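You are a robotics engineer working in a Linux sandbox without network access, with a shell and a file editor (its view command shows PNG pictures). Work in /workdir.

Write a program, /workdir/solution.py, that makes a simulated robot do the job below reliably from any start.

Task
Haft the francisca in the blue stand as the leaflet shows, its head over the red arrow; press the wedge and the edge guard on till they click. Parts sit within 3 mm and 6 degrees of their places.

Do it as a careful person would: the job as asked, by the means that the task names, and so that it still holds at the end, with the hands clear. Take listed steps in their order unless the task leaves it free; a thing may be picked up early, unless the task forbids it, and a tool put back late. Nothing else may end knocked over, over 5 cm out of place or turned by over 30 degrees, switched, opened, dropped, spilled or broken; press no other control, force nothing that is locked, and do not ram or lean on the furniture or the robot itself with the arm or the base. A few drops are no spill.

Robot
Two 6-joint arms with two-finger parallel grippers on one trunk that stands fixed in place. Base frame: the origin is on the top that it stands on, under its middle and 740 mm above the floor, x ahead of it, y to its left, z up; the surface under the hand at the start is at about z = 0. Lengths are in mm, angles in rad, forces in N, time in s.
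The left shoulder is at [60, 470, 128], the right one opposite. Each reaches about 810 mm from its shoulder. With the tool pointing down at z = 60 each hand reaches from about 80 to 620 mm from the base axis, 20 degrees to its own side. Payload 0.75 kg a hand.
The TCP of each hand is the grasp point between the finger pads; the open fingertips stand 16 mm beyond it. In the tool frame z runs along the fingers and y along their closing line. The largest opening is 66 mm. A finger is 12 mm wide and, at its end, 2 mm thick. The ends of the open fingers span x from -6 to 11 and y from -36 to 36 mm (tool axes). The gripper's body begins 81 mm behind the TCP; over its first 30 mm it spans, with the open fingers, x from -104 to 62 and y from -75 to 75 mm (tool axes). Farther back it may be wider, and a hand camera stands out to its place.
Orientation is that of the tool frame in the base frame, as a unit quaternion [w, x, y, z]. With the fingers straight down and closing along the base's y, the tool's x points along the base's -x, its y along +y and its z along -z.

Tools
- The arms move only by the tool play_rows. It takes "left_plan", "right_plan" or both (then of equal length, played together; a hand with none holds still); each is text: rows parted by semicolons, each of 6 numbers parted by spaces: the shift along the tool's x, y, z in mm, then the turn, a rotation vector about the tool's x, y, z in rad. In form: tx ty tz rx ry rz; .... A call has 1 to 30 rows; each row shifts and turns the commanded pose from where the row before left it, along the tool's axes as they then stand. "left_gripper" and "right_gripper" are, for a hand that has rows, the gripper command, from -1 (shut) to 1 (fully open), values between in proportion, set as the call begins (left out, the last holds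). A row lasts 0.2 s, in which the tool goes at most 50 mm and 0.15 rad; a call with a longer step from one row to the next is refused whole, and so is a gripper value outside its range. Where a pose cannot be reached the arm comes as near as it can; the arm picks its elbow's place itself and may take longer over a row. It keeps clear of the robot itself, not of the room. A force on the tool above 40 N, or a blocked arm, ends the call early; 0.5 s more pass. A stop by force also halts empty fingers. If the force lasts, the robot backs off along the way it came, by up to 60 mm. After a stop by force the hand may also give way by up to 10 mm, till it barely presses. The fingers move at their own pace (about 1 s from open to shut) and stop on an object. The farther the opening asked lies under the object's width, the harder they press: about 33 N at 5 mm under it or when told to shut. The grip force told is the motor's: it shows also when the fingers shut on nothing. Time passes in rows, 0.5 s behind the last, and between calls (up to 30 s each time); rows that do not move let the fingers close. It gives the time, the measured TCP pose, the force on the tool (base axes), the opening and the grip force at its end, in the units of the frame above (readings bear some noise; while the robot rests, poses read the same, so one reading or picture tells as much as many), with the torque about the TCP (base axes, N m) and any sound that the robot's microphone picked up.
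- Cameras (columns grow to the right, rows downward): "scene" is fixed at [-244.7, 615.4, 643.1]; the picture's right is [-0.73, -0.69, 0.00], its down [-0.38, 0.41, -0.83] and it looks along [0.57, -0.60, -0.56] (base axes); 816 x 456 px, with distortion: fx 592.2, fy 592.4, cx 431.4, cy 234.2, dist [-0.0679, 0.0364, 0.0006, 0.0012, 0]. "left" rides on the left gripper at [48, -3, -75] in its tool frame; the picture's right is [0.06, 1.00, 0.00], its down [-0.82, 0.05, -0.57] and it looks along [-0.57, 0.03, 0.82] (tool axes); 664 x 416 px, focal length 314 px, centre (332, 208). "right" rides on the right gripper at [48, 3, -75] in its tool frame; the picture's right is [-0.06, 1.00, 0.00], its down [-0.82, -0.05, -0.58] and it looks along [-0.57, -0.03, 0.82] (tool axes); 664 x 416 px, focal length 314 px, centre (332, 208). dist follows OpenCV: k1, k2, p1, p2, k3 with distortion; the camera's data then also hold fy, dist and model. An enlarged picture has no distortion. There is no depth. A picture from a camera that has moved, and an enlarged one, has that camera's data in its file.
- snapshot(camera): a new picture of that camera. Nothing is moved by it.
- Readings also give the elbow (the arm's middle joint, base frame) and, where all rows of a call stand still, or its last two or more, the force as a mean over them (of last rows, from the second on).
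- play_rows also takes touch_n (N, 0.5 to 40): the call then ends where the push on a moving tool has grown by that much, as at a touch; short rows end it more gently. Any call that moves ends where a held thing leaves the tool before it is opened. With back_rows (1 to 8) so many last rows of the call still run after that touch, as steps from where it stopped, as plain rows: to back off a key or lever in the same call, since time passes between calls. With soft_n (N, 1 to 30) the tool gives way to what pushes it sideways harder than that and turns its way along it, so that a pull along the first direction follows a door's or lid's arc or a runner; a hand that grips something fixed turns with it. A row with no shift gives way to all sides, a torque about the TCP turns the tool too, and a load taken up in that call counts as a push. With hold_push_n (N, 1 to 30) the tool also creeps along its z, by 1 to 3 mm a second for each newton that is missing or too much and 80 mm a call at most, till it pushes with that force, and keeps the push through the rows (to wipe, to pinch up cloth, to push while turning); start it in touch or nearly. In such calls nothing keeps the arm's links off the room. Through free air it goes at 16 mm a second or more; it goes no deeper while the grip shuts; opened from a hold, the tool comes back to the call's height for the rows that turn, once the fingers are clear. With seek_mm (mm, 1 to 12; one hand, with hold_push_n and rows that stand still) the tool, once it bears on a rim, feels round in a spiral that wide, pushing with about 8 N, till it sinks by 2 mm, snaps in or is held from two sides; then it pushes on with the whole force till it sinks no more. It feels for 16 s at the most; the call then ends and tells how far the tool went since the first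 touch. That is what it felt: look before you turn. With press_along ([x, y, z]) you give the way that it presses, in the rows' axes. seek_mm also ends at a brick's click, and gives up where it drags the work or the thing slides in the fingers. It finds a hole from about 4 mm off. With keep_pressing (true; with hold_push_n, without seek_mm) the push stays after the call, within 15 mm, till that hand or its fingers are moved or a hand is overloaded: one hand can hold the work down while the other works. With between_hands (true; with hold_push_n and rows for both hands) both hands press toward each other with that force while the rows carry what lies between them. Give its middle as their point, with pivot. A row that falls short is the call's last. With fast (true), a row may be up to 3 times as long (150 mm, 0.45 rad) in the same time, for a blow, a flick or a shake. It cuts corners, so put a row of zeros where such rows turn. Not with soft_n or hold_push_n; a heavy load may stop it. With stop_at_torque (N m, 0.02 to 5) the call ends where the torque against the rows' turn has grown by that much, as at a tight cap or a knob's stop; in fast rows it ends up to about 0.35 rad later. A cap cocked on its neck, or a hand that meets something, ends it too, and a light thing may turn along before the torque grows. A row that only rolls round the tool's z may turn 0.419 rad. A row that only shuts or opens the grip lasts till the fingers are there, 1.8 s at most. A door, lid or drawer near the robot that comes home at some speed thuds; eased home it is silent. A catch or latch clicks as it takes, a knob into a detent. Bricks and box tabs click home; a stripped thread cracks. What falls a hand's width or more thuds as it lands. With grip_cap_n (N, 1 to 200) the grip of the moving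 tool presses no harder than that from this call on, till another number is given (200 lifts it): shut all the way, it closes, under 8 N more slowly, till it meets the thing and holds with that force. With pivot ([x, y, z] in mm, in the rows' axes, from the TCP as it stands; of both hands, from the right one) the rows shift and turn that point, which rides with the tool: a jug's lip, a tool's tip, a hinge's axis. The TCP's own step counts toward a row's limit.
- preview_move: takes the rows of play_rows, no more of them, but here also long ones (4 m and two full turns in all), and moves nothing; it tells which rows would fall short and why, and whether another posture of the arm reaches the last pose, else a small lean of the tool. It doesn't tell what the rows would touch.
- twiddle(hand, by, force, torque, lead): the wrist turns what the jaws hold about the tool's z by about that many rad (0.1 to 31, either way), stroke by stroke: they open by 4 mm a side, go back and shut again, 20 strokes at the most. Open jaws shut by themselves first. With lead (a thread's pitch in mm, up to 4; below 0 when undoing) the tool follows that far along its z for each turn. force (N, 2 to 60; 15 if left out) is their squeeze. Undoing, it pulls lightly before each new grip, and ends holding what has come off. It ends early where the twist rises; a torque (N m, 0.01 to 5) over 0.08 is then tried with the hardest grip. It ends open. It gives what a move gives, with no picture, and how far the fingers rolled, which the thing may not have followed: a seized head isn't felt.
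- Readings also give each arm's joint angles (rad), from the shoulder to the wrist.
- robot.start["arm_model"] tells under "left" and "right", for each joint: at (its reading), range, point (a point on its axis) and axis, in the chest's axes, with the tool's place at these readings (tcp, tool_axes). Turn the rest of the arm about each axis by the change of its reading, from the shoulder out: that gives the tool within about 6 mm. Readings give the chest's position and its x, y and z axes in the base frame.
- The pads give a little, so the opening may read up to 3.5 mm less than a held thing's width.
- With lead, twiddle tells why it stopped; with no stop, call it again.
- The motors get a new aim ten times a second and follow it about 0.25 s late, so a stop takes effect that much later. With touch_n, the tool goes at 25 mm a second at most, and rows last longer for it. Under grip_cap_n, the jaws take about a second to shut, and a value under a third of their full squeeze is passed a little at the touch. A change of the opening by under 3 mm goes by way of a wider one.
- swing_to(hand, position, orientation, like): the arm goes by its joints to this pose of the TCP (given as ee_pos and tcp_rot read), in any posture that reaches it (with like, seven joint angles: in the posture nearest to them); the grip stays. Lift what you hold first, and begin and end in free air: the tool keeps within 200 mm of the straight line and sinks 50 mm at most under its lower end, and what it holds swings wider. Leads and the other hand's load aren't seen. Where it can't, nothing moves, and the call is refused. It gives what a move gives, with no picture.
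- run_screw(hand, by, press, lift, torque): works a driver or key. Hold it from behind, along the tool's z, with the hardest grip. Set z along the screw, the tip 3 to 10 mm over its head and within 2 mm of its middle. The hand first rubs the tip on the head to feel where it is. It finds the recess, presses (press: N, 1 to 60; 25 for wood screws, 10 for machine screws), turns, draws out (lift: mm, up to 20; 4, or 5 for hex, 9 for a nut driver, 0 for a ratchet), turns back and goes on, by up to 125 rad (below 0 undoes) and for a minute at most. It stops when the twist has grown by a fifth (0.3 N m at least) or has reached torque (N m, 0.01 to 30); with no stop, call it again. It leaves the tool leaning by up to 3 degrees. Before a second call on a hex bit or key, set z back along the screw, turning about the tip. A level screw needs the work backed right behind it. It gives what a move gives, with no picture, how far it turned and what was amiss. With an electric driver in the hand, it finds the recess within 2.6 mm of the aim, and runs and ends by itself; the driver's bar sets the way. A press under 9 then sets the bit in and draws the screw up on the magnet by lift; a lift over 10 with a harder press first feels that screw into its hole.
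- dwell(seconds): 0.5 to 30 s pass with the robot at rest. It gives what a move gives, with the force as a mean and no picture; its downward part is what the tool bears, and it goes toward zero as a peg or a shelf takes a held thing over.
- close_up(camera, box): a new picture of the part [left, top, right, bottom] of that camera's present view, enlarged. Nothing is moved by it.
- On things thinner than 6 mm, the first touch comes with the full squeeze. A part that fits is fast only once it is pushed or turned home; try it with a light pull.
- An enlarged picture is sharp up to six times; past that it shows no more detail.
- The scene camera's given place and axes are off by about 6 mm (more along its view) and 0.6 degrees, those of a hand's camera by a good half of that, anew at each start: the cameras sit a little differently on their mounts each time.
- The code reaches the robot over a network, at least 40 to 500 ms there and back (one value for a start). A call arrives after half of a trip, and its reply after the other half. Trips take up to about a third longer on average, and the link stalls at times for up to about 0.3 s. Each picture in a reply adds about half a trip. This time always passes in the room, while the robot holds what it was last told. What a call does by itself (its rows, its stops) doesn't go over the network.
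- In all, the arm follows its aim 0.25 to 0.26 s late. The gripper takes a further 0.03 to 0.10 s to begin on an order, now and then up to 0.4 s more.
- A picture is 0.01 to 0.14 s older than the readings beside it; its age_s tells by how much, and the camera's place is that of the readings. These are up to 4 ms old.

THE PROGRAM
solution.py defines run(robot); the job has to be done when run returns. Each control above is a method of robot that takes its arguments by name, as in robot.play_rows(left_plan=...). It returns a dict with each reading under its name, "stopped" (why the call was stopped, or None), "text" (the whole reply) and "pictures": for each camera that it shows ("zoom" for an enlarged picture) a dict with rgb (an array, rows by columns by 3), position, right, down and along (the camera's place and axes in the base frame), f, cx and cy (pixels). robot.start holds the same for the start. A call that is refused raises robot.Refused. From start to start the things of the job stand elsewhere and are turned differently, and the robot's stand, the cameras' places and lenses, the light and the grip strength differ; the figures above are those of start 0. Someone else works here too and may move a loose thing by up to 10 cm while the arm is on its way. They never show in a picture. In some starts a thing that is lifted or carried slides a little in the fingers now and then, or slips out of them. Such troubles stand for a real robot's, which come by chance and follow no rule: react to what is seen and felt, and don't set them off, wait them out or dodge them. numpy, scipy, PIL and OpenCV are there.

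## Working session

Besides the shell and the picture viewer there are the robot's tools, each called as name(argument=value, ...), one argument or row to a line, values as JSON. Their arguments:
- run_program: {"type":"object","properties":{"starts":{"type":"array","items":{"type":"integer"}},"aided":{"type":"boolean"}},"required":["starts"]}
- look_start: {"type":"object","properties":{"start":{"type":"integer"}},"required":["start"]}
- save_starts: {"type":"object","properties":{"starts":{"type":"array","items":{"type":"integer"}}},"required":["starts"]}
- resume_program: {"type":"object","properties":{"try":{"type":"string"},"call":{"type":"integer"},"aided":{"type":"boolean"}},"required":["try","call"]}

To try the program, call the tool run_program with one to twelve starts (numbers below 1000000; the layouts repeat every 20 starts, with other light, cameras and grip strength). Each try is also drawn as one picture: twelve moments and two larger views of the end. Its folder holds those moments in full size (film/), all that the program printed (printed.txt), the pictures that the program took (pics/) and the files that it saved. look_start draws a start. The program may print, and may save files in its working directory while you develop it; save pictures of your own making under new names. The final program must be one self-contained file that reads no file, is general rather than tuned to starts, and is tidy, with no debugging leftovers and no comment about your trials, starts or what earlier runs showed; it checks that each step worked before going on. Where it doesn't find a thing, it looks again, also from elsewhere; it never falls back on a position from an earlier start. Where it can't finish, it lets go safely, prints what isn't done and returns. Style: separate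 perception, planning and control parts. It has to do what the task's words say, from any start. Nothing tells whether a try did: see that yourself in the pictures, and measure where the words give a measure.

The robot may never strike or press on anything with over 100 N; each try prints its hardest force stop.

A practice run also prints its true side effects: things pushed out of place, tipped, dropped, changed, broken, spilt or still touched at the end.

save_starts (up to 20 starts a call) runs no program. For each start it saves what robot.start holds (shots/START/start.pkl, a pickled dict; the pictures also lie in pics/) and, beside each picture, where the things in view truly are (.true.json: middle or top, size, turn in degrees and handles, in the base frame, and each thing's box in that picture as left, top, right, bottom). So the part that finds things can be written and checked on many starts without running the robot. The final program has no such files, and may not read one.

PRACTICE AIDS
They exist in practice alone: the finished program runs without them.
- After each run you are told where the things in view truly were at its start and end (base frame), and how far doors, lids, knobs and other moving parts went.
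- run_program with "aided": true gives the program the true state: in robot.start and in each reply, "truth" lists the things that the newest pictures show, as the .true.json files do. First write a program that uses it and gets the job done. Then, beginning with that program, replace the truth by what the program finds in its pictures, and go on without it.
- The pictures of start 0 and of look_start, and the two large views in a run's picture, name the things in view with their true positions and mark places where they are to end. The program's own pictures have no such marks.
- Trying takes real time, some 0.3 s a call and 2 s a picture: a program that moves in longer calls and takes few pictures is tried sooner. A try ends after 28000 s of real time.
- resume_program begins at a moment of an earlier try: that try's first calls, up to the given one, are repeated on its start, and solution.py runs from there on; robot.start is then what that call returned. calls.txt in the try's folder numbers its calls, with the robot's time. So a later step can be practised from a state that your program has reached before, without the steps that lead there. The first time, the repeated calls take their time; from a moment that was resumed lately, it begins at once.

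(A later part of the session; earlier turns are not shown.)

```bash
cd /workdir/dev; sed -n '/^def hand_clearance/,/^def /p' src/g_plan.py; grep -n "^FIXTURE_SOLIDS" -A12 src/c_models.py; for f in ../runs/0*/dev.txt; do n=${f%/dev.txt}; n=${n##*start}; if [ $((10#$n%20)) = 9 ] 2>/dev/null; then echo $f $(awk '/CARRY guard/{f=1} f&&/CARRY guard|take|TROUBLE/{print; c++} c==2{exit}' $f | cut -c1-100); fi; done | tail -6 | cut -c9-220
```

```text
def hand_clearance(tools, opening, solids, fine=False):
    """The room left round a hand. In fine work a little room at the finger tips counts for more."""
    finger = FINGER_POINTS + np.multiply.outer(opening, Y / 2)[..., None, :]
    gain = np.interp(FINGER_POINTS[:, 2], [-30, 12], [1.2, 4]) if fine else 1.0
    room = np.minimum(*((distances(apply(tools, finger * [1, s, 1]), solids) * gain).min(-1) for s in (1, -1)))
    return np.minimum(room, clearance(apply(tools, LINK_POINTS[2]), solids))


def arm_clearance(side, q, opening, solids, load=None, fine=False):
140:FIXTURE_SOLIDS = [
141-    Solid(-50, 50, -115, 60, -20, 8), rod(21.3, 25.8, 0, 15.8),
142-    *(rod(7, 7, 0, 12.8, pose((x, y, 0))) for x in (-37, 37) for y in (-102, 47)),
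143-    Solid(-70, 80, 140, 340, -20, 10), rod(8, 11.5, 0, 24, pose((45, 290.5, 0))),
144-    Solid(-90, 80, -405, -215, -20, 10), Solid(-62, -38, -275, -235, 0, 23.6),
145-    rod(13.8, 18, 0, 34.3, pose((35, -255, 0))), rod(8.5, 12.5, 0, 70, pose((35, -255, 0))),
146-    Solid(-144, -96, -114.5, 92, -20, 4), Solid(-144, -96, -87.5, -72.5, 0, 20.5), Solid(-144, -96, 77.5, 92.5, 0, 20.5),
147-]
148-PLACES = {"haft": pose((-120, 130, 25), rot_x(np.pi / 2) @ rot_z(0.21)),
149-          "head": pose((35, -255, 34.5), rot_z(-np.pi / 2)), "wedge": pose((-50, -255, 10), rot_z(-np.pi / 2))}
150-
151-PANEL = pose((0, -96.4, 6.1), rot_x(-0.522))
152-LEAFLET = Mesh(box(-211, 211, 0, 1, 0, 293.5, PAPER, PANEL))
049_start209/dev.txt CARRY guard right cost 10.7 spot [ 520. -440. 49.2] w 28 open 50 back 28 grasp [13.5 9.9 0. ] !! TROUBLE the right arm was stopped: stopped in row 3 (right hand): the force on the tool passed
051_start209/dev.txt CARRY guard right cost 0.2 spot None w 15 open 37 back 50 grasp [-7.5 0. 4.5] call 622 t None take [ 0.5 -1.1 0.8 0.3 0.3 0.6] width 13.7
052_start249/dev.txt CARRY guard right cost 0.0 spot None w 15 open 37 back 50 grasp [-7.5 0. 4.5] call 367 t None take [ 0.5 0.7 0. -0.1 -0.2 0.3] width 13.7
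064_start369/dev.txt CARRY guard right cost 0.0 spot None w 15 open 37 back 50 grasp [-7.5 0. 4.5] call 427 t None !! TROUBLE the right arm was stopped: stopped in row 3 (right hand): the force on the tool passed
065_start369/dev.txt CARRY guard right cost 0.0 spot None w 15 open 37 back 50 grasp [-7.5 0. 4.5] call 471 t None CARRY guard right cost 0.5 spot None w 15 open 37 back 50 grasp [-6.2 0. 11.1] call 475 t None
065_start389/dev.txt CARRY guard right cost 0.0 spot None w 15 open 37 back 50 grasp [-7.5 0. 4.5] call 446 t None take [-0.5 -0.1 -0.6 -0.1 -0.3 -0.1] width 14.1
```

run_program(
  starts=[500,501,502,503,504,505,506,507],
)

```text
start 500: the program ran to its end; ended at 688 s after 375 calls; force stops 0; side effects: none; picture: runs/066_start500/film.png
truly, at the start (base frame, mm): short hickory haft middle [195.0, -46.0, 25.0], turned 0.0 degrees; brass grip ring middle [507.0, -17.0, 7.0], turned -117.0 degrees; leather grip middle [171.0, 244.0, 18.0], turned 95.0 degrees; brass grip ring middle [422.0, 296.0, 7.0], turned 140.0 degrees; copper collar middle [270.0, -18.0, 22.0], turned 14.0 degrees; blunt francisca head middle [350.0, -324.0, 73.0], turned 91.0 degrees; walnut wedge middle [264.0, -275.0, 32.0], turned -90.0 degrees; red leather edge guard middle [249.0, -484.0, 14.0], turned -28.0 degrees; leaflet middle [564.0, 240.0, 133.0], turned -90.0 degrees
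truly, at the end (base frame, mm): short hickory haft middle [315.0, -22.0, 112.0], turned 90.0 degrees; brass grip ring middle [315.0, -21.0, 31.0], turned -90.0 degrees; leather grip middle [315.0, -22.0, 83.0], turned -89.0 degrees; brass grip ring middle [315.0, -23.0, 135.0], turned 90.0 degrees; copper collar middle [315.0, -24.0, 205.0], turned -90.0 degrees; blunt francisca head middle [316.0, -74.0, 257.0], turned 96.0 degrees; walnut wedge middle [315.0, -25.0, 265.0], turned -90.0 degrees; red leather edge guard middle [316.0, -141.0, 254.0], turned -81.0 degrees; leaflet middle [564.0, 240.0, 133.0], turned -90.0 degrees
The francisca is hafted.

start 501: the program ran to its end; ended at 852 s after 464 calls; force stops 0; side effects: none; picture: runs/066_start501/film.png
truly, at the start (base frame, mm): short hickory haft middle [245.0, 4.0, 25.0], turned 0.0 degrees; brass grip ring middle [486.0, 27.0, 7.0], turned 13.0 degrees; leather grip middle [311.0, 241.0, 55.0], turned -40.0 degrees; brass grip ring middle [473.0, 345.0, 7.0], turned 144.0 degrees; copper collar middle [417.0, 129.0, 14.0], turned 43.0 degrees; blunt francisca head middle [400.0, -274.0, 73.0], turned 91.0 degrees; walnut wedge middle [314.0, -225.0, 32.0], turned -90.0 degrees; red leather edge guard middle [442.0, -46.0, 19.0], turned -24.0 degrees; leaflet middle [614.0, 290.0, 133.0], turned -90.0 degrees
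truly, at the end (base frame, mm): short hickory haft middle [364.0, 28.0, 112.0], turned 90.0 degrees; brass grip ring middle [365.0, 29.0, 31.0], turned -89.0 degrees; leather grip middle [365.0, 29.0, 83.0], turned -90.0 degrees; brass grip ring middle [364.0, 28.0, 135.0], turned 92.0 degrees; copper collar middle [363.0, 27.0, 205.0], turned 91.0 degrees; blunt francisca head middle [364.0, -24.0, 257.0], turned 82.0 degrees; walnut wedge middle [363.0, 25.0, 265.0], turned -90.0 degrees; red leather edge guard middle [364.0, -91.0, 254.0], turned 104.0 degrees; leaflet middle [614.0, 290.0, 133.0], turned -90.0 degrees
The francisca is hafted.

start 502: the program ran to its end; ended at 738 s after 384 calls; force stops 0; side effects: none; picture: runs/066_start502/film.png
truly, at the start (base frame, mm): short hickory haft middle [195.0, 54.0, 25.0], turned 0.0 degrees; brass grip ring middle [213.0, 253.0, 7.0], turned 121.0 degrees; leather grip middle [319.0, 168.0, 19.0], turned -33.0 degrees; brass grip ring middle [254.0, 89.0, 12.0], turned -11.0 degrees; copper collar middle [267.0, 36.0, 22.0], turned 34.0 degrees; blunt francisca head middle [350.0, -224.0, 73.0], turned 91.0 degrees; walnut wedge middle [265.0, -175.0, 32.0], turned -90.0 degrees; red leather edge guard middle [147.0, -265.0, 14.0], turned 86.0 degrees; leaflet middle [517.0, 294.0, 133.0], turned -93.0 degrees
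truly, at the end (base frame, mm): short hickory haft middle [315.0, 78.0, 112.0], turned 90.0 degrees; brass grip ring middle [315.0, 79.0, 31.0], turned 89.0 degrees; leather grip middle [315.0, 78.0, 83.0], turned -90.0 degrees; brass grip ring middle [315.0, 77.0, 135.0], turned 90.0 degrees; copper collar middle [314.0, 76.0, 205.0], turned -91.0 degrees; blunt francisca head middle [314.0, 26.0, 257.0], turned 84.0 degrees; walnut wedge middle [314.0, 75.0, 265.0], turned -91.0 degrees; red leather edge guard middle [314.0, -41.0, 254.0], turned -99.0 degrees; leaflet middle [517.0, 294.0, 133.0], turned -93.0 degrees
The francisca is hafted.

start 503: the program ran to its end; ended at 904 s after 405 calls; force stops 0; side effects: none; picture: runs/066_start503/film.png
truly, at the start (base frame, mm): short hickory haft middle [145.0, -46.0, 25.0], turned 0.0 degrees; brass grip ring middle [404.0, -132.0, 7.0], turned -31.0 degrees; leather grip middle [355.0, -48.0, 45.0], turned 3.0 degrees; brass grip ring middle [123.0, 197.0, 7.0], turned 158.0 degrees; copper collar middle [58.0, 182.0, 14.0], turned 43.0 degrees; blunt francisca head middle [300.0, -324.0, 73.0], turned 91.0 degrees; walnut wedge middle [214.0, -275.0, 32.0], turned -90.0 degrees; red leather edge guard middle [97.0, -302.0, 14.0], turned -6.0 degrees; leaflet middle [469.0, 259.0, 133.0], turned -87.0 degrees
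truly, at the end (base frame, mm): short hickory haft middle [265.0, -22.0, 112.0], turned 90.0 degrees; brass grip ring middle [265.0, -20.0, 31.0], turned -92.0 degrees; leather grip middle [265.0, -21.0, 83.0], turned -90.0 degrees; brass grip ring middle [265.0, -22.0, 135.0], turned 92.0 degrees; copper collar middle [265.0, -24.0, 205.0], turned 91.0 degrees; blunt francisca head middle [264.0, -74.0, 257.0], turned 86.0 degrees; walnut wedge middle [265.0, -25.0, 265.0], turned -91.0 degrees; red leather edge guard middle [263.0, -141.0, 254.0], turned 82.0 degrees; leaflet middle [469.0, 259.0, 133.0], turned -87.0 degrees
The francisca is hafted.

start 504: the program ran to its end; ended at 1058 s after 453 calls; force stops 0; side effects: none; picture: runs/066_start504/film.png
truly, at the start (base frame, mm): short hickory haft middle [145.0, 4.0, 25.0], turned 0.0 degrees; brass grip ring middle [367.0, -36.0, 7.0], turned -82.0 degrees; leather grip middle [448.0, 18.0, 45.0], turned -118.0 degrees; brass grip ring middle [353.0, 249.0, 14.0], turned -84.0 degrees; copper collar middle [356.0, -93.0, 14.0], turned 52.0 degrees; blunt francisca head middle [300.0, -274.0, 73.0], turned 91.0 degrees; walnut wedge middle [214.0, -225.0, 32.0], turned -90.0 degrees; red leather edge guard middle [240.0, -391.0, 22.0], turned 68.0 degrees; leaflet middle [490.0, 281.0, 133.0], turned -90.0 degrees
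truly, at the end (base frame, mm): short hickory haft middle [265.0, 28.0, 112.0], turned 89.0 degrees; brass grip ring middle [265.0, 29.0, 31.0], turned 90.0 degrees; leather grip middle [265.0, 29.0, 83.0], turned -90.0 degrees; brass grip ring middle [265.0, 27.0, 135.0], turned -87.0 degrees; copper collar middle [265.0, 26.0, 205.0], turned -92.0 degrees; blunt francisca head middle [264.0, -24.0, 257.0], turned 88.0 degrees; walnut wedge middle [265.0, 25.0, 265.0], turned -92.0 degrees; red leather edge guard middle [263.0, -91.0, 254.0], turned 91.0 degrees; leaflet middle [490.0, 281.0, 133.0], turned -90.0 degrees
Trouble: the ring is not between the fingers as it should be
Trouble: no hand can take the ring from where it lies
The francisca is hafted.

start 505: the program ran to its end; ended at 780 s after 372 calls; force stops 0; side effects: none; picture: runs/066_start505/film.png
truly, at the start (base frame, mm): short hickory haft middle [245.0, 4.0, 25.0], turned 0.0 degrees; brass grip ring middle [220.0, 201.0, 7.0], turned 168.0 degrees; leather grip middle [518.0, 18.0, 45.0], turned -123.0 degrees; brass grip ring middle [462.0, 155.0, 7.0], turned -82.0 degrees; copper collar middle [366.0, 436.0, 14.0], turned 147.0 degrees; blunt francisca head middle [400.0, -274.0, 73.0], turned 91.0 degrees; walnut wedge middle [314.0, -225.0, 32.0], turned -90.0 degrees; red leather edge guard middle [233.0, -374.0, 14.0], turned 90.0 degrees; leaflet middle [595.0, 277.0, 133.0], turned -90.0 degrees
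truly, at the end (base frame, mm): short hickory haft middle [365.0, 28.0, 112.0], turned 90.0 degrees; brass grip ring middle [365.0, 29.0, 31.0], turned -88.0 degrees; leather grip middle [365.0, 29.0, 83.0], turned -90.0 degrees; brass grip ring middle [365.0, 27.0, 135.0], turned -89.0 degrees; copper collar middle [365.0, 26.0, 205.0], turned -91.0 degrees; blunt francisca head middle [365.0, -24.0, 257.0], turned 89.0 degrees; walnut wedge middle [365.0, 25.0, 265.0], turned -91.0 degrees; red leather edge guard middle [364.0, -91.0, 254.0], turned 86.0 degrees; leaflet middle [595.0, 277.0, 133.0], turned -90.0 degrees
The francisca is hafted.

start 506: the program ran to its end; ended at 886 s after 438 calls; force stops 0; side effects: none; picture: runs/066_start506/film.png
truly, at the start (base frame, mm): short hickory haft middle [195.0, -46.0, 25.0], turned 0.0 degrees; brass grip ring middle [322.0, -76.0, 15.0], turned 121.0 degrees; leather grip middle [428.0, 16.0, 15.0], turned 99.0 degrees; brass grip ring middle [268.0, 78.0, 7.0], turned 1.0 degrees; copper collar middle [63.0, 89.0, 14.0], turned 4.0 degrees; blunt francisca head middle [350.0, -324.0, 73.0], turned 91.0 degrees; walnut wedge middle [264.0, -275.0, 32.0], turned -90.0 degrees; red leather edge guard middle [483.0, -117.0, 14.0], turned -74.0 degrees; leaflet middle [545.0, 307.0, 133.0], turned -95.0 degrees
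truly, at the end (base frame, mm): short hickory haft middle [315.0, -22.0, 112.0], turned 90.0 degrees; brass grip ring middle [315.0, -21.0, 31.0], turned 93.0 degrees; leather grip middle [315.0, -22.0, 83.0], turned -90.0 degrees; brass grip ring middle [315.0, -23.0, 135.0], turned 88.0 degrees; copper collar middle [315.0, -24.0, 205.0], turned 88.0 degrees; blunt francisca head middle [315.0, -74.0, 257.0], turned 90.0 degrees; walnut wedge middle [315.0, -25.0, 265.0], turned -91.0 degrees; red leather edge guard middle [315.0, -141.0, 254.0], turned -96.0 degrees; leaflet middle [545.0, 307.0, 133.0], turned -95.0 degrees
Trouble: the ring is not between the fingers as it should be
The francisca is hafted.

start 507: the program ran to its end; ended at 1083 s after 505 calls; force stops 0; side effects: none; picture: runs/066_start507/film.png
truly, at the start (base frame, mm): short hickory haft middle [95.0, -46.0, 25.0], turned 0.0 degrees; brass grip ring middle [88.0, 324.0, 7.0], turned -33.0 degrees; leather grip middle [63.0, 252.0, 45.0], turned -164.0 degrees; brass grip ring middle [213.0, 202.0, 17.0], turned 115.0 degrees; copper collar middle [238.0, -89.0, 22.0], turned 146.0 degrees; blunt francisca head middle [250.0, -324.0, 73.0], turned 91.0 degrees; walnut wedge middle [164.0, -275.0, 32.0], turned -90.0 degrees; red leather edge guard middle [204.0, -207.0, 14.0], turned 6.0 degrees; leaflet middle [410.0, 190.0, 133.0], turned -97.0 degrees
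truly, at the end (base frame, mm): short hickory haft middle [215.0, -22.0, 112.0], turned -90.0 degrees; brass grip ring middle [215.0, -22.0, 135.0], turned 91.0 degrees; leather grip middle [215.0, -21.0, 83.0], turned 89.0 degrees; brass grip ring middle [215.0, -21.0, 31.0], turned 87.0 degrees; copper collar middle [215.0, -24.0, 205.0], turned 87.0 degrees; blunt francisca head middle [215.0, -74.0, 257.0], turned 90.0 degrees; walnut wedge middle [215.0, -25.0, 265.0], turned 90.0 degrees; red leather edge guard middle [215.0, -141.0, 254.0], turned 83.0 degrees; leaflet middle [410.0, 190.0, 133.0], turned -97.0 degrees
Trouble: the ring is not where it was thought to be
The francisca is hafted.
```

```bash
cd /workdir; cp solution.py dev/good_066.py; ls runs/066_start500 runs/066_start500/film | head -30 | tr '\n' ' '; echo; head -3 runs/066_start500/calls.txt | cut -c1-200; for r in runs/066_*; do echo $r $(grep -o -i "snap\b\|click\|pop\b\|thud\|crack" $r/calls.txt | sort | uniq -c | tr '\n' ' '); done; grep -n "sounds" dev/src/k_control.py
```

```text
runs/066_start500: calls.txt film film.png pics printed.txt solution.py  runs/066_start500/film: 00_0s.png 01_13s.png 02_49s.png 03_88s.png 04_114s.png 05_170s.png 06_213s.png 07_312s.png 08_395s.png 09_488s.png 10_650s.png 11_688s.png 
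1 1.6 s dwell
2 1.7 s snapshot
3 1.9 s snapshot
runs/066_start500
runs/066_start501
runs/066_start502
runs/066_start503
runs/066_start504
runs/066_start505
runs/066_start506
runs/066_start507
58:        self.world.sounds += re.findall(r"[a-z]+", str(reply.get("heard") or ""))
```

View /workdir/runs/066_start504/film.png

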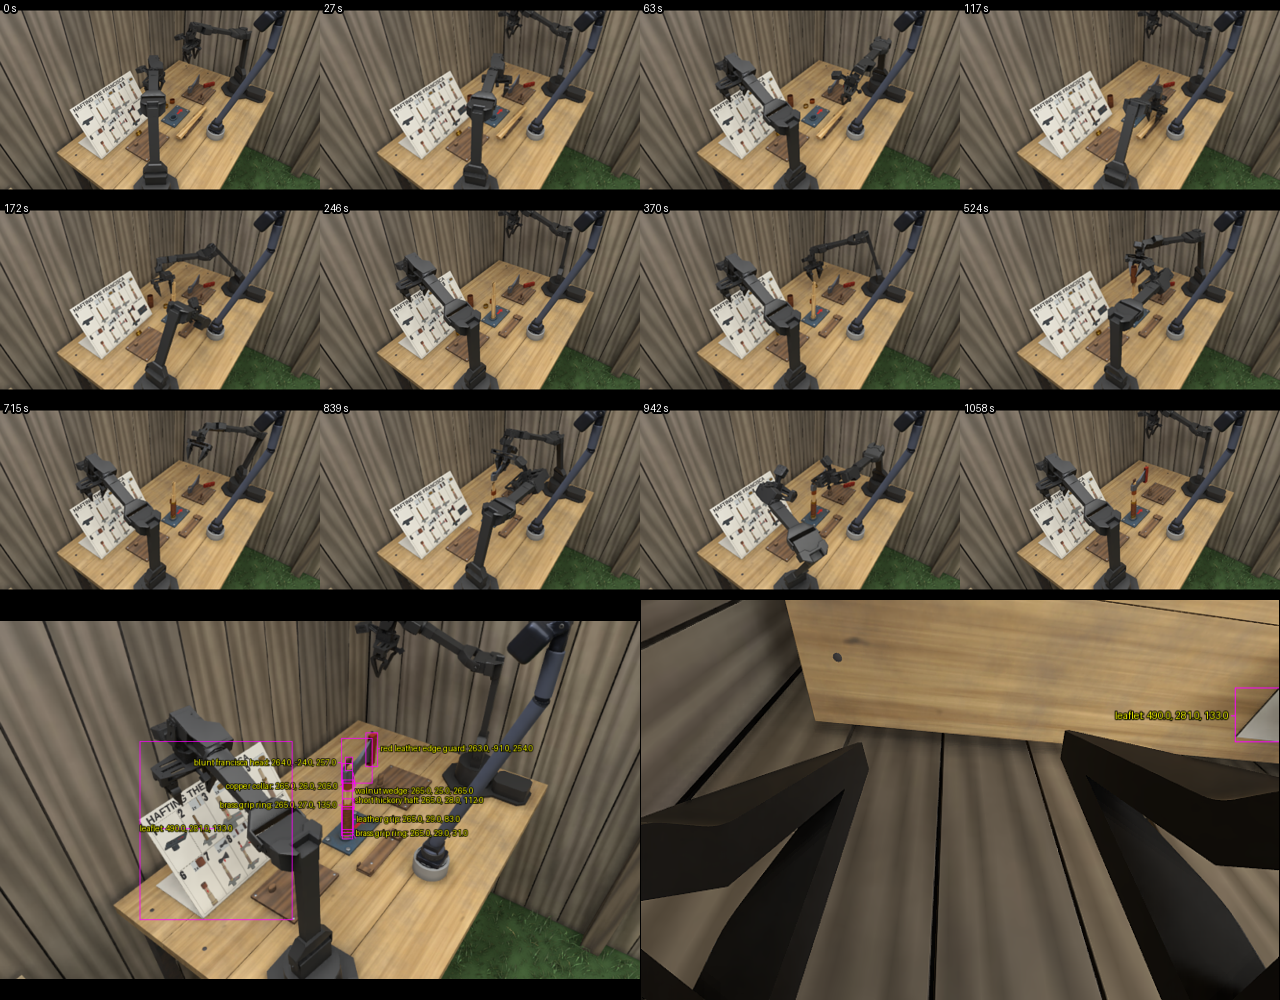

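run_program(
  starts=[508,509,510,511,512,513,514,515],
)

```text
start 508: the program ran to its end; ended at 862 s after 427 calls; force stops 0; side effects: none; picture: runs/067_start508/film.png
truly, at the start (base frame, mm): short hickory haft middle [95.0, -46.0, 25.0], turned 0.0 degrees; brass grip ring middle [323.0, 224.0, 7.0], turned 153.0 degrees; leather grip middle [318.0, 12.0, 45.0], turned -129.0 degrees; brass grip ring middle [87.0, 236.0, 7.0], turned -142.0 degrees; copper collar middle [155.0, 358.0, 14.0], turned -13.0 degrees; blunt francisca head middle [250.0, -324.0, 73.0], turned 91.0 degrees; walnut wedge middle [164.0, -275.0, 32.0], turned -90.0 degrees; red leather edge guard middle [338.0, -93.0, 14.0], turned 105.0 degrees; leaflet middle [464.0, 240.0, 133.0], turned -90.0 degrees
truly, at the end (base frame, mm): short hickory haft middle [215.0, -22.0, 112.0], turned -90.0 degrees; brass grip ring middle [215.0, -23.0, 135.0], turned 89.0 degrees; leather grip middle [215.0, -22.0, 83.0], turned -86.0 degrees; brass grip ring middle [215.0, -20.0, 31.0], turned 90.0 degrees; copper collar middle [215.0, -24.0, 205.0], turned 91.0 degrees; blunt francisca head middle [215.0, -74.0, 257.0], turned 93.0 degrees; walnut wedge middle [215.0, -25.0, 265.0], turned 91.0 degrees; red leather edge guard middle [216.0, -141.0, 254.0], turned 104.0 degrees; leaflet middle [464.0, 240.0, 133.0], turned -90.0 degrees
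Trouble: the left arm was stopped: stopped in row 9 (left hand): the held thing left the tool; the commanded pose is now the measured one
Trouble: the ring is not where it was thought to be
The francisca is hafted.

start 509: the program ran to its end; ended at 1142 s after 395 calls; force stops 0; side effects: none; picture: runs/067_start509/film.png
truly, at the start (base frame, mm): short hickory haft middle [145.0, 4.0, 25.0], turned 0.0 degrees; brass grip ring middle [368.0, 162.0, 7.0], turned 30.0 degrees; leather grip middle [37.0, 220.0, 45.0], turned -42.0 degrees; brass grip ring middle [263.0, -36.0, 15.0], turned 12.0 degrees; copper collar middle [205.0, 140.0, 14.0], turned 179.0 degrees; blunt francisca head middle [300.0, -274.0, 73.0], turned 91.0 degrees; walnut wedge middle [215.0, -225.0, 32.0], turned -90.0 degrees; red leather edge guard middle [156.0, -341.0, 21.0], turned -127.0 degrees; leaflet middle [514.0, 290.0, 133.0], turned -90.0 degrees
truly, at the end (base frame, mm): short hickory haft middle [145.0, 4.0, 25.0], turned 0.0 degrees; brass grip ring middle [368.0, 162.0, 7.0], turned 30.0 degrees; leather grip middle [37.0, 220.0, 45.0], turned -42.0 degrees; brass grip ring middle [263.0, -36.0, 15.0], turned 12.0 degrees; copper collar middle [205.0, 140.0, 14.0], turned 179.0 degrees; blunt francisca head middle [300.0, -274.0, 73.0], turned 91.0 degrees; walnut wedge middle [215.0, -225.0, 32.0], turned -90.0 degrees; red leather edge guard middle [156.0, -341.0, 21.0], turned -127.0 degrees; leaflet middle [514.0, 290.0, 133.0], turned -90.0 degrees
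Trouble: cannot find the ring
Trouble: cannot find the ring
Trouble: cannot find the ring
Trouble: cannot find the ring
Trouble: cannot find the ring
Not done: haft, ring, grip, ring, collar, head, wedge, guard

start 510: the program ran to its end; ended at 932 s after 418 calls; force stops 0; side effects: none; picture: runs/067_start510/film.png
truly, at the start (base frame, mm): short hickory haft middle [95.0, -46.0, 25.0], turned 0.0 degrees; brass grip ring middle [167.0, 85.0, 7.0], turned -40.0 degrees; leather grip middle [187.0, 313.0, 55.0], turned -174.0 degrees; brass grip ring middle [229.0, 178.0, 17.0], turned -141.0 degrees; copper collar middle [228.0, 55.0, 18.0], turned -80.0 degrees; blunt francisca head middle [250.0, -324.0, 73.0], turned 91.0 degrees; walnut wedge middle [165.0, -275.0, 32.0], turned -90.0 degrees; red leather edge guard middle [196.0, -126.0, 22.0], turned -127.0 degrees; leaflet middle [407.0, 303.0, 133.0], turned -80.0 degrees
truly, at the end (base frame, mm): short hickory haft middle [215.0, -22.0, 112.0], turned -90.0 degrees; brass grip ring middle [215.0, -23.0, 135.0], turned -91.0 degrees; leather grip middle [215.0, -22.0, 83.0], turned 91.0 degrees; brass grip ring middle [215.0, -21.0, 31.0], turned 90.0 degrees; copper collar middle [215.0, -24.0, 205.0], turned -89.0 degrees; blunt francisca head middle [215.0, -74.0, 257.0], turned 87.0 degrees; walnut wedge middle [215.0, -25.0, 265.0], turned 91.0 degrees; red leather edge guard middle [214.0, -141.0, 254.0], turned -89.0 degrees; leaflet middle [407.0, 303.0, 133.0], turned -80.0 degrees
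Trouble: the grip does not lie in the fingers as it should
The francisca is hafted.

start 511: the program ran to its end; ended at 815 s after 442 calls; force stops 0; side effects: none; picture: runs/067_start511/film.png
truly, at the start (base frame, mm): short hickory haft middle [195.0, 54.0, 25.0], turned 0.0 degrees; brass grip ring middle [382.0, 276.0, 17.0], turned 21.0 degrees; leather grip middle [229.0, 102.0, 36.0], turned 83.0 degrees; brass grip ring middle [481.0, 66.0, 7.0], turned 80.0 degrees; copper collar middle [399.0, -66.0, 14.0], turned 162.0 degrees; blunt francisca head middle [350.0, -224.0, 73.0], turned 91.0 degrees; walnut wedge middle [265.0, -175.0, 32.0], turned -90.0 degrees; red leather edge guard middle [89.0, 1.0, 14.0], turned -106.0 degrees; leaflet middle [564.0, 340.0, 133.0], turned -90.0 degrees
truly, at the end (base frame, mm): short hickory haft middle [315.0, 78.0, 112.0], turned 90.0 degrees; brass grip ring middle [315.0, 79.0, 31.0], turned 89.0 degrees; leather grip middle [315.0, 78.0, 83.0], turned 90.0 degrees; brass grip ring middle [315.0, 77.0, 135.0], turned 89.0 degrees; copper collar middle [315.0, 76.0, 205.0], turned 91.0 degrees; blunt francisca head middle [314.0, 26.0, 257.0], turned 83.0 degrees; walnut wedge middle [315.0, 75.0, 265.0], turned -89.0 degrees; red leather edge guard middle [313.0, -41.0, 254.0], turned -89.0 degrees; leaflet middle [564.0, 340.0, 133.0], turned -90.0 degrees
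Trouble: the guard is not where it was thought to be
The francisca is hafted.

start 512: the program ran to its end; ended at 867 s after 397 calls; force stops 0; side effects: none; picture: runs/067_start512/film.png
truly, at the start (base frame, mm): short hickory haft middle [145.0, 4.0, 25.0], turned 0.0 degrees; brass grip ring middle [334.0, 117.0, 7.0], turned -2.0 degrees; leather grip middle [381.0, 242.0, 37.0], turned 81.0 degrees; brass grip ring middle [55.0, 97.0, 7.0], turned -20.0 degrees; copper collar middle [158.0, 209.0, 14.0], turned 59.0 degrees; blunt francisca head middle [300.0, -274.0, 73.0], turned 91.0 degrees; walnut wedge middle [214.0, -225.0, 32.0], turned -90.0 degrees; red leather edge guard middle [377.0, -67.0, 14.0], turned -100.0 degrees; leaflet middle [496.0, 347.0, 133.0], turned -89.0 degrees
truly, at the end (base frame, mm): short hickory haft middle [265.0, 28.0, 112.0], turned 91.0 degrees; brass grip ring middle [264.0, 27.0, 135.0], turned -91.0 degrees; leather grip middle [264.0, 28.0, 83.0], turned -88.0 degrees; brass grip ring middle [265.0, 29.0, 31.0], turned 94.0 degrees; copper collar middle [264.0, 26.0, 205.0], turned 90.0 degrees; blunt francisca head middle [265.0, -24.0, 257.0], turned 88.0 degrees; walnut wedge middle [264.0, 25.0, 265.0], turned -88.0 degrees; red leather edge guard middle [266.0, -91.0, 254.0], turned -84.0 degrees; leaflet middle [496.0, 347.0, 133.0], turned -89.0 degrees
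Trouble: the ring is not where it was thought to be
The francisca is hafted.

start 513: the program ran to its end; ended at 868 s after 416 calls; force stops 0; side effects: none; picture: runs/067_start513/film.png
truly, at the start (base frame, mm): short hickory haft middle [195.0, -46.0, 25.0], turned 0.0 degrees; brass grip ring middle [330.0, -128.0, 15.0], turned -112.0 degrees; leather grip middle [429.0, 66.0, 15.0], turned -164.0 degrees; brass grip ring middle [261.0, 112.0, 14.0], turned -63.0 degrees; copper collar middle [278.0, 399.0, 14.0], turned 101.0 degrees; blunt francisca head middle [350.0, -324.0, 73.0], turned 91.0 degrees; walnut wedge middle [265.0, -275.0, 32.0], turned -90.0 degrees; red leather edge guard middle [135.0, -229.0, 14.0], turned 106.0 degrees; leaflet middle [541.0, 230.0, 133.0], turned -86.0 degrees
truly, at the end (base frame, mm): short hickory haft middle [315.0, -22.0, 112.0], turned 90.0 degrees; brass grip ring middle [315.0, -21.0, 31.0], turned 92.0 degrees; leather grip middle [315.0, -22.0, 83.0], turned 92.0 degrees; brass grip ring middle [315.0, -23.0, 135.0], turned -93.0 degrees; copper collar middle [315.0, -24.0, 205.0], turned -88.0 degrees; blunt francisca head middle [314.0, -74.0, 257.0], turned 83.0 degrees; walnut wedge middle [315.0, -25.0, 265.0], turned -90.0 degrees; red leather edge guard middle [314.0, -141.0, 254.0], turned 94.0 degrees; leaflet middle [541.0, 230.0, 133.0], turned -86.0 degrees
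Trouble: the collar is not where it was thought to be
The francisca is hafted.

start 514: the program ran to its end; ended at 750 s after 447 calls; force stops 0; side effects: none; picture: runs/067_start514/film.png
truly, at the start (base frame, mm): short hickory haft middle [245.0, -46.0, 25.0], turned 0.0 degrees; brass grip ring middle [191.0, 198.0, 7.0], turned -63.0 degrees; leather grip middle [474.0, 0.0, 45.0], turned -58.0 degrees; brass grip ring middle [358.0, 381.0, 7.0], turned -45.0 degrees; copper collar middle [494.0, -95.0, 14.0], turned 24.0 degrees; blunt francisca head middle [400.0, -324.0, 73.0], turned 91.0 degrees; walnut wedge middle [314.0, -275.0, 32.0], turned -90.0 degrees; red leather edge guard middle [374.0, -192.0, 14.0], turned 174.0 degrees; leaflet middle [597.0, 252.0, 133.0], turned -88.0 degrees
truly, at the end (base frame, mm): short hickory haft middle [365.0, -22.0, 112.0], turned 90.0 degrees; brass grip ring middle [365.0, -23.0, 135.0], turned -88.0 degrees; leather grip middle [365.0, -22.0, 83.0], turned -92.0 degrees; brass grip ring middle [365.0, -21.0, 31.0], turned -90.0 degrees; copper collar middle [365.0, -24.0, 205.0], turned 91.0 degrees; blunt francisca head middle [364.0, -74.0, 257.0], turned 84.0 degrees; walnut wedge middle [365.0, -25.0, 265.0], turned -91.0 degrees; red leather edge guard middle [363.0, -141.0, 254.0], turned 85.0 degrees; leaflet middle [597.0, 252.0, 133.0], turned -88.0 degrees
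Trouble: the ring is not where it was thought to be
The francisca is hafted.

start 515: the program ran to its end; ended at 948 s after 465 calls; force stops 0; side effects: none; picture: runs/067_start515/film.png
truly, at the start (base frame, mm): short hickory haft middle [145.0, 54.0, 25.0], turned 0.0 degrees; brass grip ring middle [12.0, 293.0, 7.0], turned 109.0 degrees; leather grip middle [307.0, 72.0, 53.0], turned 50.0 degrees; brass grip ring middle [316.0, 174.0, 7.0], turned 97.0 degrees; copper collar middle [204.0, 95.0, 19.0], turned -142.0 degrees; blunt francisca head middle [300.0, -224.0, 73.0], turned 91.0 degrees; walnut wedge middle [215.0, -175.0, 32.0], turned -90.0 degrees; red leather edge guard middle [420.0, -78.0, 14.0], turned -65.0 degrees; leaflet middle [481.0, 216.0, 133.0], turned -86.0 degrees
truly, at the end (base frame, mm): short hickory haft middle [265.0, 78.0, 112.0], turned 90.0 degrees; brass grip ring middle [265.0, 77.0, 135.0], turned -91.0 degrees; leather grip middle [265.0, 78.0, 83.0], turned 91.0 degrees; brass grip ring middle [265.0, 79.0, 31.0], turned 92.0 degrees; copper collar middle [265.0, 76.0, 205.0], turned 90.0 degrees; blunt francisca head middle [265.0, 26.0, 257.0], turned 87.0 degrees; walnut wedge middle [265.0, 75.0, 265.0], turned -90.0 degrees; red leather edge guard middle [264.0, -41.0, 254.0], turned -88.0 degrees; leaflet middle [481.0, 216.0, 133.0], turned -86.0 degrees
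Trouble: the left arm was stopped: stopped in row 10 (left hand): the held thing left the tool; the commanded pose is now the measured one
The francisca is hafted.
```

```bash
cd /workdir/dev; awk '/STATE 3/{exit} {print}' ../runs/065_start389/dev.txt | grep -v "locate\|travel" | cut -c1-110 | head -40; sed -n '/^def lay(/,/^class Tracer/p;/^class Finder/,/    def note/p;/    def solve/,/^def parting/p' src/f_find.py
```

```text
cwd /workdir/runs/065_start389 layout 9 drops []
STATE 1 call 3
  identify 7 [ 44. 213.  36.] 2 False
  identify 7 [207. 148.   6.] 4 True
  identify 6 [367. 158.  11.] 4 True
  identify 7 [ 46. 206.  56.] 2 False
  identify 6 [261. -32.  16.] 4 False
  identify 7 [308. 172.   6.] 4 False
  identify 8 [ 169. -271.   46.] 2 False
  identify 6 [243. -20.   6.] 4 False
  identify 7 [ 40. 212.  26.] 3 True
  identify 6 [257. -43.   6.] 4 False
  identify 6 [243. -20.   6.] 4 False
  identify 6 [265. -31.  31.] 4 False
  identify 6 [230. -37.  21.] 4 False
  identify 6 [262. -33.  11.] 4 False
  identify 6 [243. -20.   6.] 4 False
  identify 6 [230. -37.  21.] 4 False
  identify 8 [ 151. -342.   21.] 2 True
  identify 6 [261. -33.  16.] 4 False
  identify 6 [243. -20.   6.] 4 False
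  identify 6 [230. -37.  21.] 4 False
  identify 6 [266. -35.  11.] 4 False
  identify 6 [243. -20.   6.] 4 False
  identify 6 [230. -37.  21.] 4 False
  identify 6 [246. -31.  46.] 4 False
  identify 6 [262. -33.  16.] 4 False
  identify 6 [243. -20.   6.] 4 False
  identify 6 [230. -37.  21.] 4 False
  identify 6 [260. -35.  16.] 4 False
  identify 6 [246. -31.  46.] 4 False
  identify 6 [243. -20.   6.] 4 False
  identify 6 [230. -37.  21.] 4 False
  identify 6 [261. -29.  16.] 4 False
  identify 6 [246. -31.  46.] 4 False
  identify 6 [243. -20.   6.] 4 False
  identify 6 [230. -39.  16.] 4 False
  identify 6 [262. -35.  16.] 4 False
  identify 6 [246. -31.  46.] 4 False
  identify 6 [243. -20.   6.] 4 False
def lay(mesh, patches, rot, middle, shifts):
    """The best of the shifted places for a mesh that is turned so and rests near the table, with its score."""
    t = pose(middle - rot @ mesh.middle, rot)
    lowest = apply(t, mesh.v)[:, 2].min()
    t[2, 3] += np.clip(lowest, 0, 24) - lowest
    score = sum(patch.sums(patch.evidence, mesh, t, shifts) for patch in patches)
    score -= 1e6 * (np.clip(lowest, 0, 24) + shifts[:, 2] < -2.5)
    return score.max(), shifted(t, shifts[score.argmax()])


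def best_lies(kind, patches, point):
    """How well a part's silhouettes fit the patches, at rest or tilted from there, and the poses that come near that."""
    mesh, near = MESHES[kind], shift_grid(6, 1.5, (-4, -2, 0, 2, 4))
    wide = shift_grid(3 * int(8 + mesh.radius / 15), 3, (0, 4, 9, 15))
    yaws = np.arange(0, 360 if kind in PLACES else 180, 15) * DEG
    found = []
    for rest in RESTS[kind]:
        _, t = max((lay(mesh, patches, rot_z(yaw) @ rest, point * [1, 1, -9], wide) for yaw in yaws), key=first)
        best = lay(mesh, patches, t[:3, :3], apply(t, mesh.middle), near)
        for axes, angles, share in (([Z], (8, 4), 1.0), ([X, Y, Z], (20, 10, 5), 0.95)):
            for angle in angles:
                for _ in range(4):
                    t = best[1]
                    tried = max((lay(mesh, patches, exp_rot(sign * axis * angle * DEG) @ t[:3, :3],
                                     apply(t, mesh.middle), near) for axis in axes for sign in (1, -1)), key=first)
                    if tried[0] <= best[0] + 1:
                        break
                    best = tried
            found.append((best[0] - (1 - share) * abs(best[0]), best[1]))
    found.sort(key=first, reverse=True)
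    return found[0][0], [t for score, t in found if found[0][0] - score <= 0.08 * abs(score)]


class Tracer:
class Finder:
    """Gathers views of the table and finds the missing parts in them by colour, outline, edges and change."""

    def __init__(self, world, scene, earlier):
        """Begins with a view of the scene camera, and has its earlier ones for some kinds of parts."""
        self.world, self.wide, self.close, self.tried = world, [scene], [], []
        self.changes = {part.kind: Change(world, part, scene, earlier[part.kind])
                        for part in self.missing() if part.kind in earlier}
        self.loose, self.blobs = functools.cache(self.unexplained), functools.cache(self.find_blobs)
        self.tracer, self.traces = functools.cache(lambda view: Tracer(view, world)), functools.cache(self.find_traces)

    def missing(self):
        return [part for part in self.world.parts if not part.known]

    def unexplained(self, view, paint):
        """Where a view shows a paint that no known part accounts for."""
        return (view.paints[paint] > 0.5) & ~covered(view, self.world.explained(view, paint), 3.5)

    def find_blobs(self, view):
        """Paint and place (at the height of a low part) of the unexplained blots, the largest first."""
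        free, found = ~covered(view, [self.world.leaflet] if self.world.leaflet else [], 4), []
        for paint in sorted({part.paint for part in self.missing()} - {WOOD}):
            mask = np.uint8(self.loose(view, paint) & free)
            count, labels = cv2.connectedComponents(cv2.morphologyEx(mask, cv2.MORPH_CLOSE, np.ones((4, 4))))
            areas, us, vs = (np.bincount(labels[rows, columns], weights, count) for weights in (None, columns, rows))
            for k in np.nonzero(areas > 12)[0]:
                point = view.on_level(np.array([us[k], vs[k]]) / areas[k], 18)
                area = areas[k] * (view.project(point)[1] / view.f) ** 2
                if (900 if paint == STEEL else 70) < area < 12000 and on_table(point):
                    found.append((area, paint, point))
        return [(paint, point) for _, paint, point in sorted(found, key=first, reverse=True)]

    def votes(self, paint, points):
        """For each wide view and point: how much of the paint lies round it, or -1 where it is out of sight."""
        found = []
        for view in self.wide:
            table = cv2.integral(np.uint8(self.loose(view, paint)))
            pixels, depth = view.project(points)
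            half = 20 * view.f / np.maximum(depth, 50)[:, None]
            (u0, v0), (u1, v1) = (np.clip(pixels + s * half, 0, view.size).astype(int).T for s in (-1, 1))
            share = (table[v1, u1] + table[v0, u0] - table[v0, u1] - table[v1, u0]) / (4 * half[:, 0] ** 2)
            found.append(np.where(view.shows(points, self.world.known_parts()) & (depth < 1200), share, -1))
        return np.array(found)

    def sightings(self):
        """The blots that the views agree on: paint, point, and the views that show it."""
        found = []
        for view in self.wide[::-1]:
            for paint, point in self.blobs(view):
                if any(paint == other and np.linalg.norm(point - at) < 20 for other, at, _ in found):
                    continue
                points = view.on_level(view.project(point)[0], np.arange(6.0, 62, 5))
                votes = self.votes(paint, points)
                k = np.where(votes < 0, 0, np.sqrt(np.abs(votes)) - 0.2).sum(0).argmax()
                views = [other for other, vote in zip(self.wide, votes[:, k]) if vote > 0.05]
                if len(views) > 0.55 * (votes[:, k] >= 0).sum():
                    found.append((paint, points[k], views))
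        return found

    def sharpest(self, point, views):
        """Up to four views of a point, from unlike sides and enlarged where there are such."""
        def room(view):
            pixel, depth = view.project(point)
            return view.f / depth * view.inside(pixel, 22 * view.f / depth) + 0.01
        rest = [max([view] + [near for near in self.close if near.chain == view.chain], key=room) for view in views]
        chosen = []
        while rest and len(chosen) < 4:
            view = max(rest, key=lambda v: np.sqrt(room(v)) * min([1.0] + [parting(point, v, c) for c in chosen]))
            rest.remove(view)
            chosen.append(view)
        return chosen

    def identify(self, paint, point, views):
        """Tries the missing parts of a paint at a point, and notes the one that fits."""
        world, parts = self.world, {part.kind: part for part in self.missing() if part.paint == paint}
        kinds = [kind for kind, mesh in MESHES.items() if mesh.paint[0] == paint and (kind in parts or kind not in PLACES)]
        radius = max(MESHES[kind].radius for kind in kinds) * 1.2 + 45
        patches = [Patch(view, point, radius, paint, world.explained(view, paint), world.known_parts()) for view in views]
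        _, lies, kind = max(((*best_lies(kind, patches, point), kind) for kind in kinds), key=first)
        fill, seen = np.array([patch.agreement(MESHES[kind], lies[0]) for patch in patches]).T
        if kind not in parts or np.sort(seen)[-2] < 0.5 or fill @ seen < (0.1 if kind == "head" else 0.5) * seen.sum():
            return False
        return self.note(parts[kind], lies, views)

    def note(self, part, guesses, views):
    def solve(self):
        """Places all missing parts that the views tell enough about. Returns the sightings that are left."""
        while self.missing():
            left = self.sightings()
            for paint, point, views in left:
                tried = any(count == len(views) and np.linalg.norm(point - at) < 15 for at, count in self.tried)
                if not tried and max(parting(point, a, b) for a in views for b in views) > 18 * DEG:
                    if self.identify(paint, point, self.sharpest(point, views)):
                        break
                    self.tried.append((point, len(views)))
            else:
                return left + [sighting for part in self.missing() if part.kind in PLACES for sighting in self.trace(part)]
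        return []


def parting(point, a, b):
```

```bash
cd /workdir/dev; sed -n '5,141p' src/d_paint.py
```

```text
# ======================================================================================

# A colour is log(red / green), log(blue / green) and log(green), each less that of the table.
# A paint covers a stretch of the first two, with a width, and a range of the third.
SHADES = [(WOOD, (-0.02, 0.04), (0.08, -0.14), 0.03, (-1.0, 1.0)),
          (WALNUT, (0.01, 0.17), (0.09, 0.04), 0.03, (-1.6, -0.15)),
          (BLUE, (-0.45, 0.53), (-0.27, 0.42), 0.035, (-1.5, 0.1)),
          (PAPER, (-0.18, 0.30), (-0.16, 0.28), 0.025, (0.1, 1.2)),
          (STEEL, (-0.24, 0.44), (-0.14, 0.30), 0.03, (-1.0, 1.0)),
          (BLACK, (-0.20, 0.38), (0.02, -0.02), 0.05, (-4.0, -1.1)),
          (BLACK, (-0.75, 0.15), (-0.35, -0.1), 0.1, (-3.0, 0.0)),
          (BRASS, (0.08, -0.42), (0.30, -1.50), 0.08, (-1.8, 0.3)),
          (BRASS, (-0.20, -0.08), (0.06, -0.50), 0.05, (0.0, 1.2)),
          (RUST, (0.24, 0.06), (0.60, -0.80), 0.055, (-2.5, 0.4)),
          (RUST, (0.58, -0.35), (0.85, -0.65), 0.09, (-2.8, -1.0)),
          (RED, (0.58, 0.28), (1.15, 0.18), 0.08, (-2.0, 0.0)),
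          (RED, (0.72, 0.05), (1.02, -0.08), 0.10, (-2.8, -0.8))]


def colours(rgb):
    red, green, blue = np.moveaxis(np.log(rgb + np.float32(4)), -1, 0)
    return np.stack([red - green, blue - green, green], -1)


def paint_chances(rgb, table):
    """For each paint and pixel, the chance that the pixel shows that paint."""
    u, v, light = np.moveaxis(colours(rgb) - np.float32(table), -1, 0)
    noise = (1.2 / (rgb[..., 1] + 4)) ** 2
    like = np.zeros((RED + 1, *u.shape), np.float32)
    for paint, (u0, v0), (u1, v1), width, (low, high) in SHADES:
        du, dv = u1 - u0, v1 - v0
        along = np.clip(((u - u0) * du + (v - v0) * dv) / (du * du + dv * dv), 0, 1)
        miss = ((u - u0 - along * du) ** 2 + (v - v0 - along * dv) ** 2) / (width ** 2 + noise)
        miss += ((light - np.clip(light, low, high)) / 0.2) ** 2
        like[paint] = np.maximum(like[paint], (1 + miss / 6) ** -4)
    return like / (like.sum(0) + 0.002)


def evidence_weights(paint):
    """How much (-1 to 1) the sight of each paint speaks for this one."""
    weights = np.float32([-1] * BLACK + [0] + [-0.2] * 3)
    weights[paint] = 1
    weights[RUST] = {RED: 0.4, WALNUT: 0.8}.get(paint, weights[RUST])
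    weights[BLUE] = {STEEL: -0.1}.get(paint, weights[BLUE])
    return weights


def paint_fill(view, part, others):
    """How well (-1 to 1) a part's paint covers what a view should show of it."""
    mesh, t = part.mesh, part.t
    sights = apply(inv(t), view.t[:3, 3]) - mesh.specks
    weights = (sights * mesh.normal[mesh.speck_faces]).sum(1) / np.linalg.norm(sights, axis=1) ** 3
    points, weights = apply(t, mesh.specks[weights > 0]), weights[weights > 0]
    weights *= view.shows(points, dict.fromkeys([part, *others]))
    return evidence_weights(part.paint) @ view.sample(view.paints, points) @ weights / max(weights.sum(), 1e-9)


# Steel mirrors what lies round it, so that the head shows less like its model than the other parts do.
LEAST_LIKENESS = {kind: 0.45 if kind == "head" else 0.55 for kind in MESHES}


def likenesses(fit, part, others):
    """How well (up to about 1.3) edges and colour together bear out a fitted part, in each view that shows it."""
    return [match.support.mean() + paint_fill(match.view, part, others) / 3
            for match in fit.matches if match.body is part and match.count > 15]


def likeness(fit, part, others):
    return float(np.mean(likenesses(fit, part, others) or [0.0]))


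def silhouette(shape, triangles):
    """A mask of these triangles, given in pixels."""
    mask = np.zeros(shape, np.uint8)
    for corners in np.rint(np.clip(triangles, -4000, 4000) * 8).astype(np.int32):
        cv2.fillConvexPoly(mask, corners, 1, cv2.LINE_8, 3)
    return mask


def covered(view, bodies, grow):
    """The pixels of a view that these bodies take up, with a border of grow mm."""
    mask = np.zeros(view.rgb.shape[:2], bool)
    for body in bodies:
        triangles = view.triangles([body])
        triangles = triangles[(triangles[:, :, 2] > 10).all(1)]
        if len(triangles):
            size = 2 * int(grow * view.f / np.median(triangles[:, :, 2])) + 3
            mask |= cv2.dilate(silhouette(mask.shape, view.pixels(triangles)), np.ones((size, size))) > 0
    return mask


class Patch:
    """What speaks for and against a paint round a point, seen square on from a view's camera."""

    SCALE = 1.25

    def __init__(self, view, point, radius, paint, explained, blockers):
        local = apply(inv(view.t), point)
        turn, self.size = turn_onto(Z, local), 2 * int(radius * self.SCALE)
        self.from_room, self.f = inv(view.t @ pose(rot=turn)), self.SCALE * np.linalg.norm(local)
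        across = (np.arange(self.size) - self.size / 2) / self.f
        rays = np.dstack([*np.meshgrid(across, across), np.ones((self.size, self.size))]) @ turn.T
        at, free = view.pixels(rays * 100).astype(np.float32), ~covered(view, explained, 1.5)
        layers = np.tensordot(evidence_weights(paint), view.paints, 1), 1 - np.float32(view.paints[BLACK])
        evidence, self.open = (cv2.remap(layer * free, at, None, cv2.INTER_LINEAR) for layer in layers)
        coarse = rays[2::4, 2::4]
        blocked = hidden(coarse.reshape(-1, 3) * np.linalg.norm(local), view.triangles([*blockers, *view.blockers]), 40)
        clear = cv2.resize(np.float32(~blocked.reshape(coarse.shape[:2])), evidence.shape)
        self.evidence, self.open = evidence * clear, self.open * clear

    def pixels(self, points):
        local = apply(self.from_room, points)
        return local[..., :2] / local[..., 2:] * self.f + self.size / 2

    def outline(self, mesh, t):
        """A mesh's silhouette and the patch's pixel at its corner."""
        front = mesh.normal @ inv(self.from_room @ t)[:3, 3] > mesh.offset
        pixels = self.pixels(apply(t, mesh.v))
        corner = np.floor(pixels.min(0))
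        shape = np.ceil(pixels.max(0) - corner).astype(int)[::-1] + 1
        return silhouette(shape, (pixels - corner)[mesh.f[front]]).astype(np.float32), corner

    def sums(self, layer, mesh, t, shifts):
        """The sums of a layer (in square mm) over the silhouettes of a mesh at a pose with each shift."""
        mask, corner = self.outline(mesh, t)
        middle = apply(t, mesh.middle)
        at = np.rint(corner + self.pixels(middle + shifts) - self.pixels(middle)).astype(int)
        low, size = at.min(0) - 1, np.ptp(at, axis=0) + mask.shape[::-1] + 2
        window = cv2.warpAffine(layer, np.c_[np.eye(2), -low].astype(float), tuple(size), flags=cv2.INTER_NEAREST)
        sums = cv2.dilate(cv2.matchTemplate(window, mask, cv2.TM_CCORR), np.ones((3, 3)))
        return sums[at[:, 1] - low[1], at[:, 0] - low[0]] / self.SCALE ** 2

    def agreement(self, mesh, t):
        """How well (-1 to 1) the paint fills a mesh's silhouette, and the share of that which is in sight."""
        whole, seen, paint = (self.sums(layer, mesh, t, np.zeros((1, 3)))[0]
                              for layer in (np.ones_like(self.open), self.open, self.evidence))
        return paint / max(seen, 1.0), seen / max(whole, 1.0)
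```

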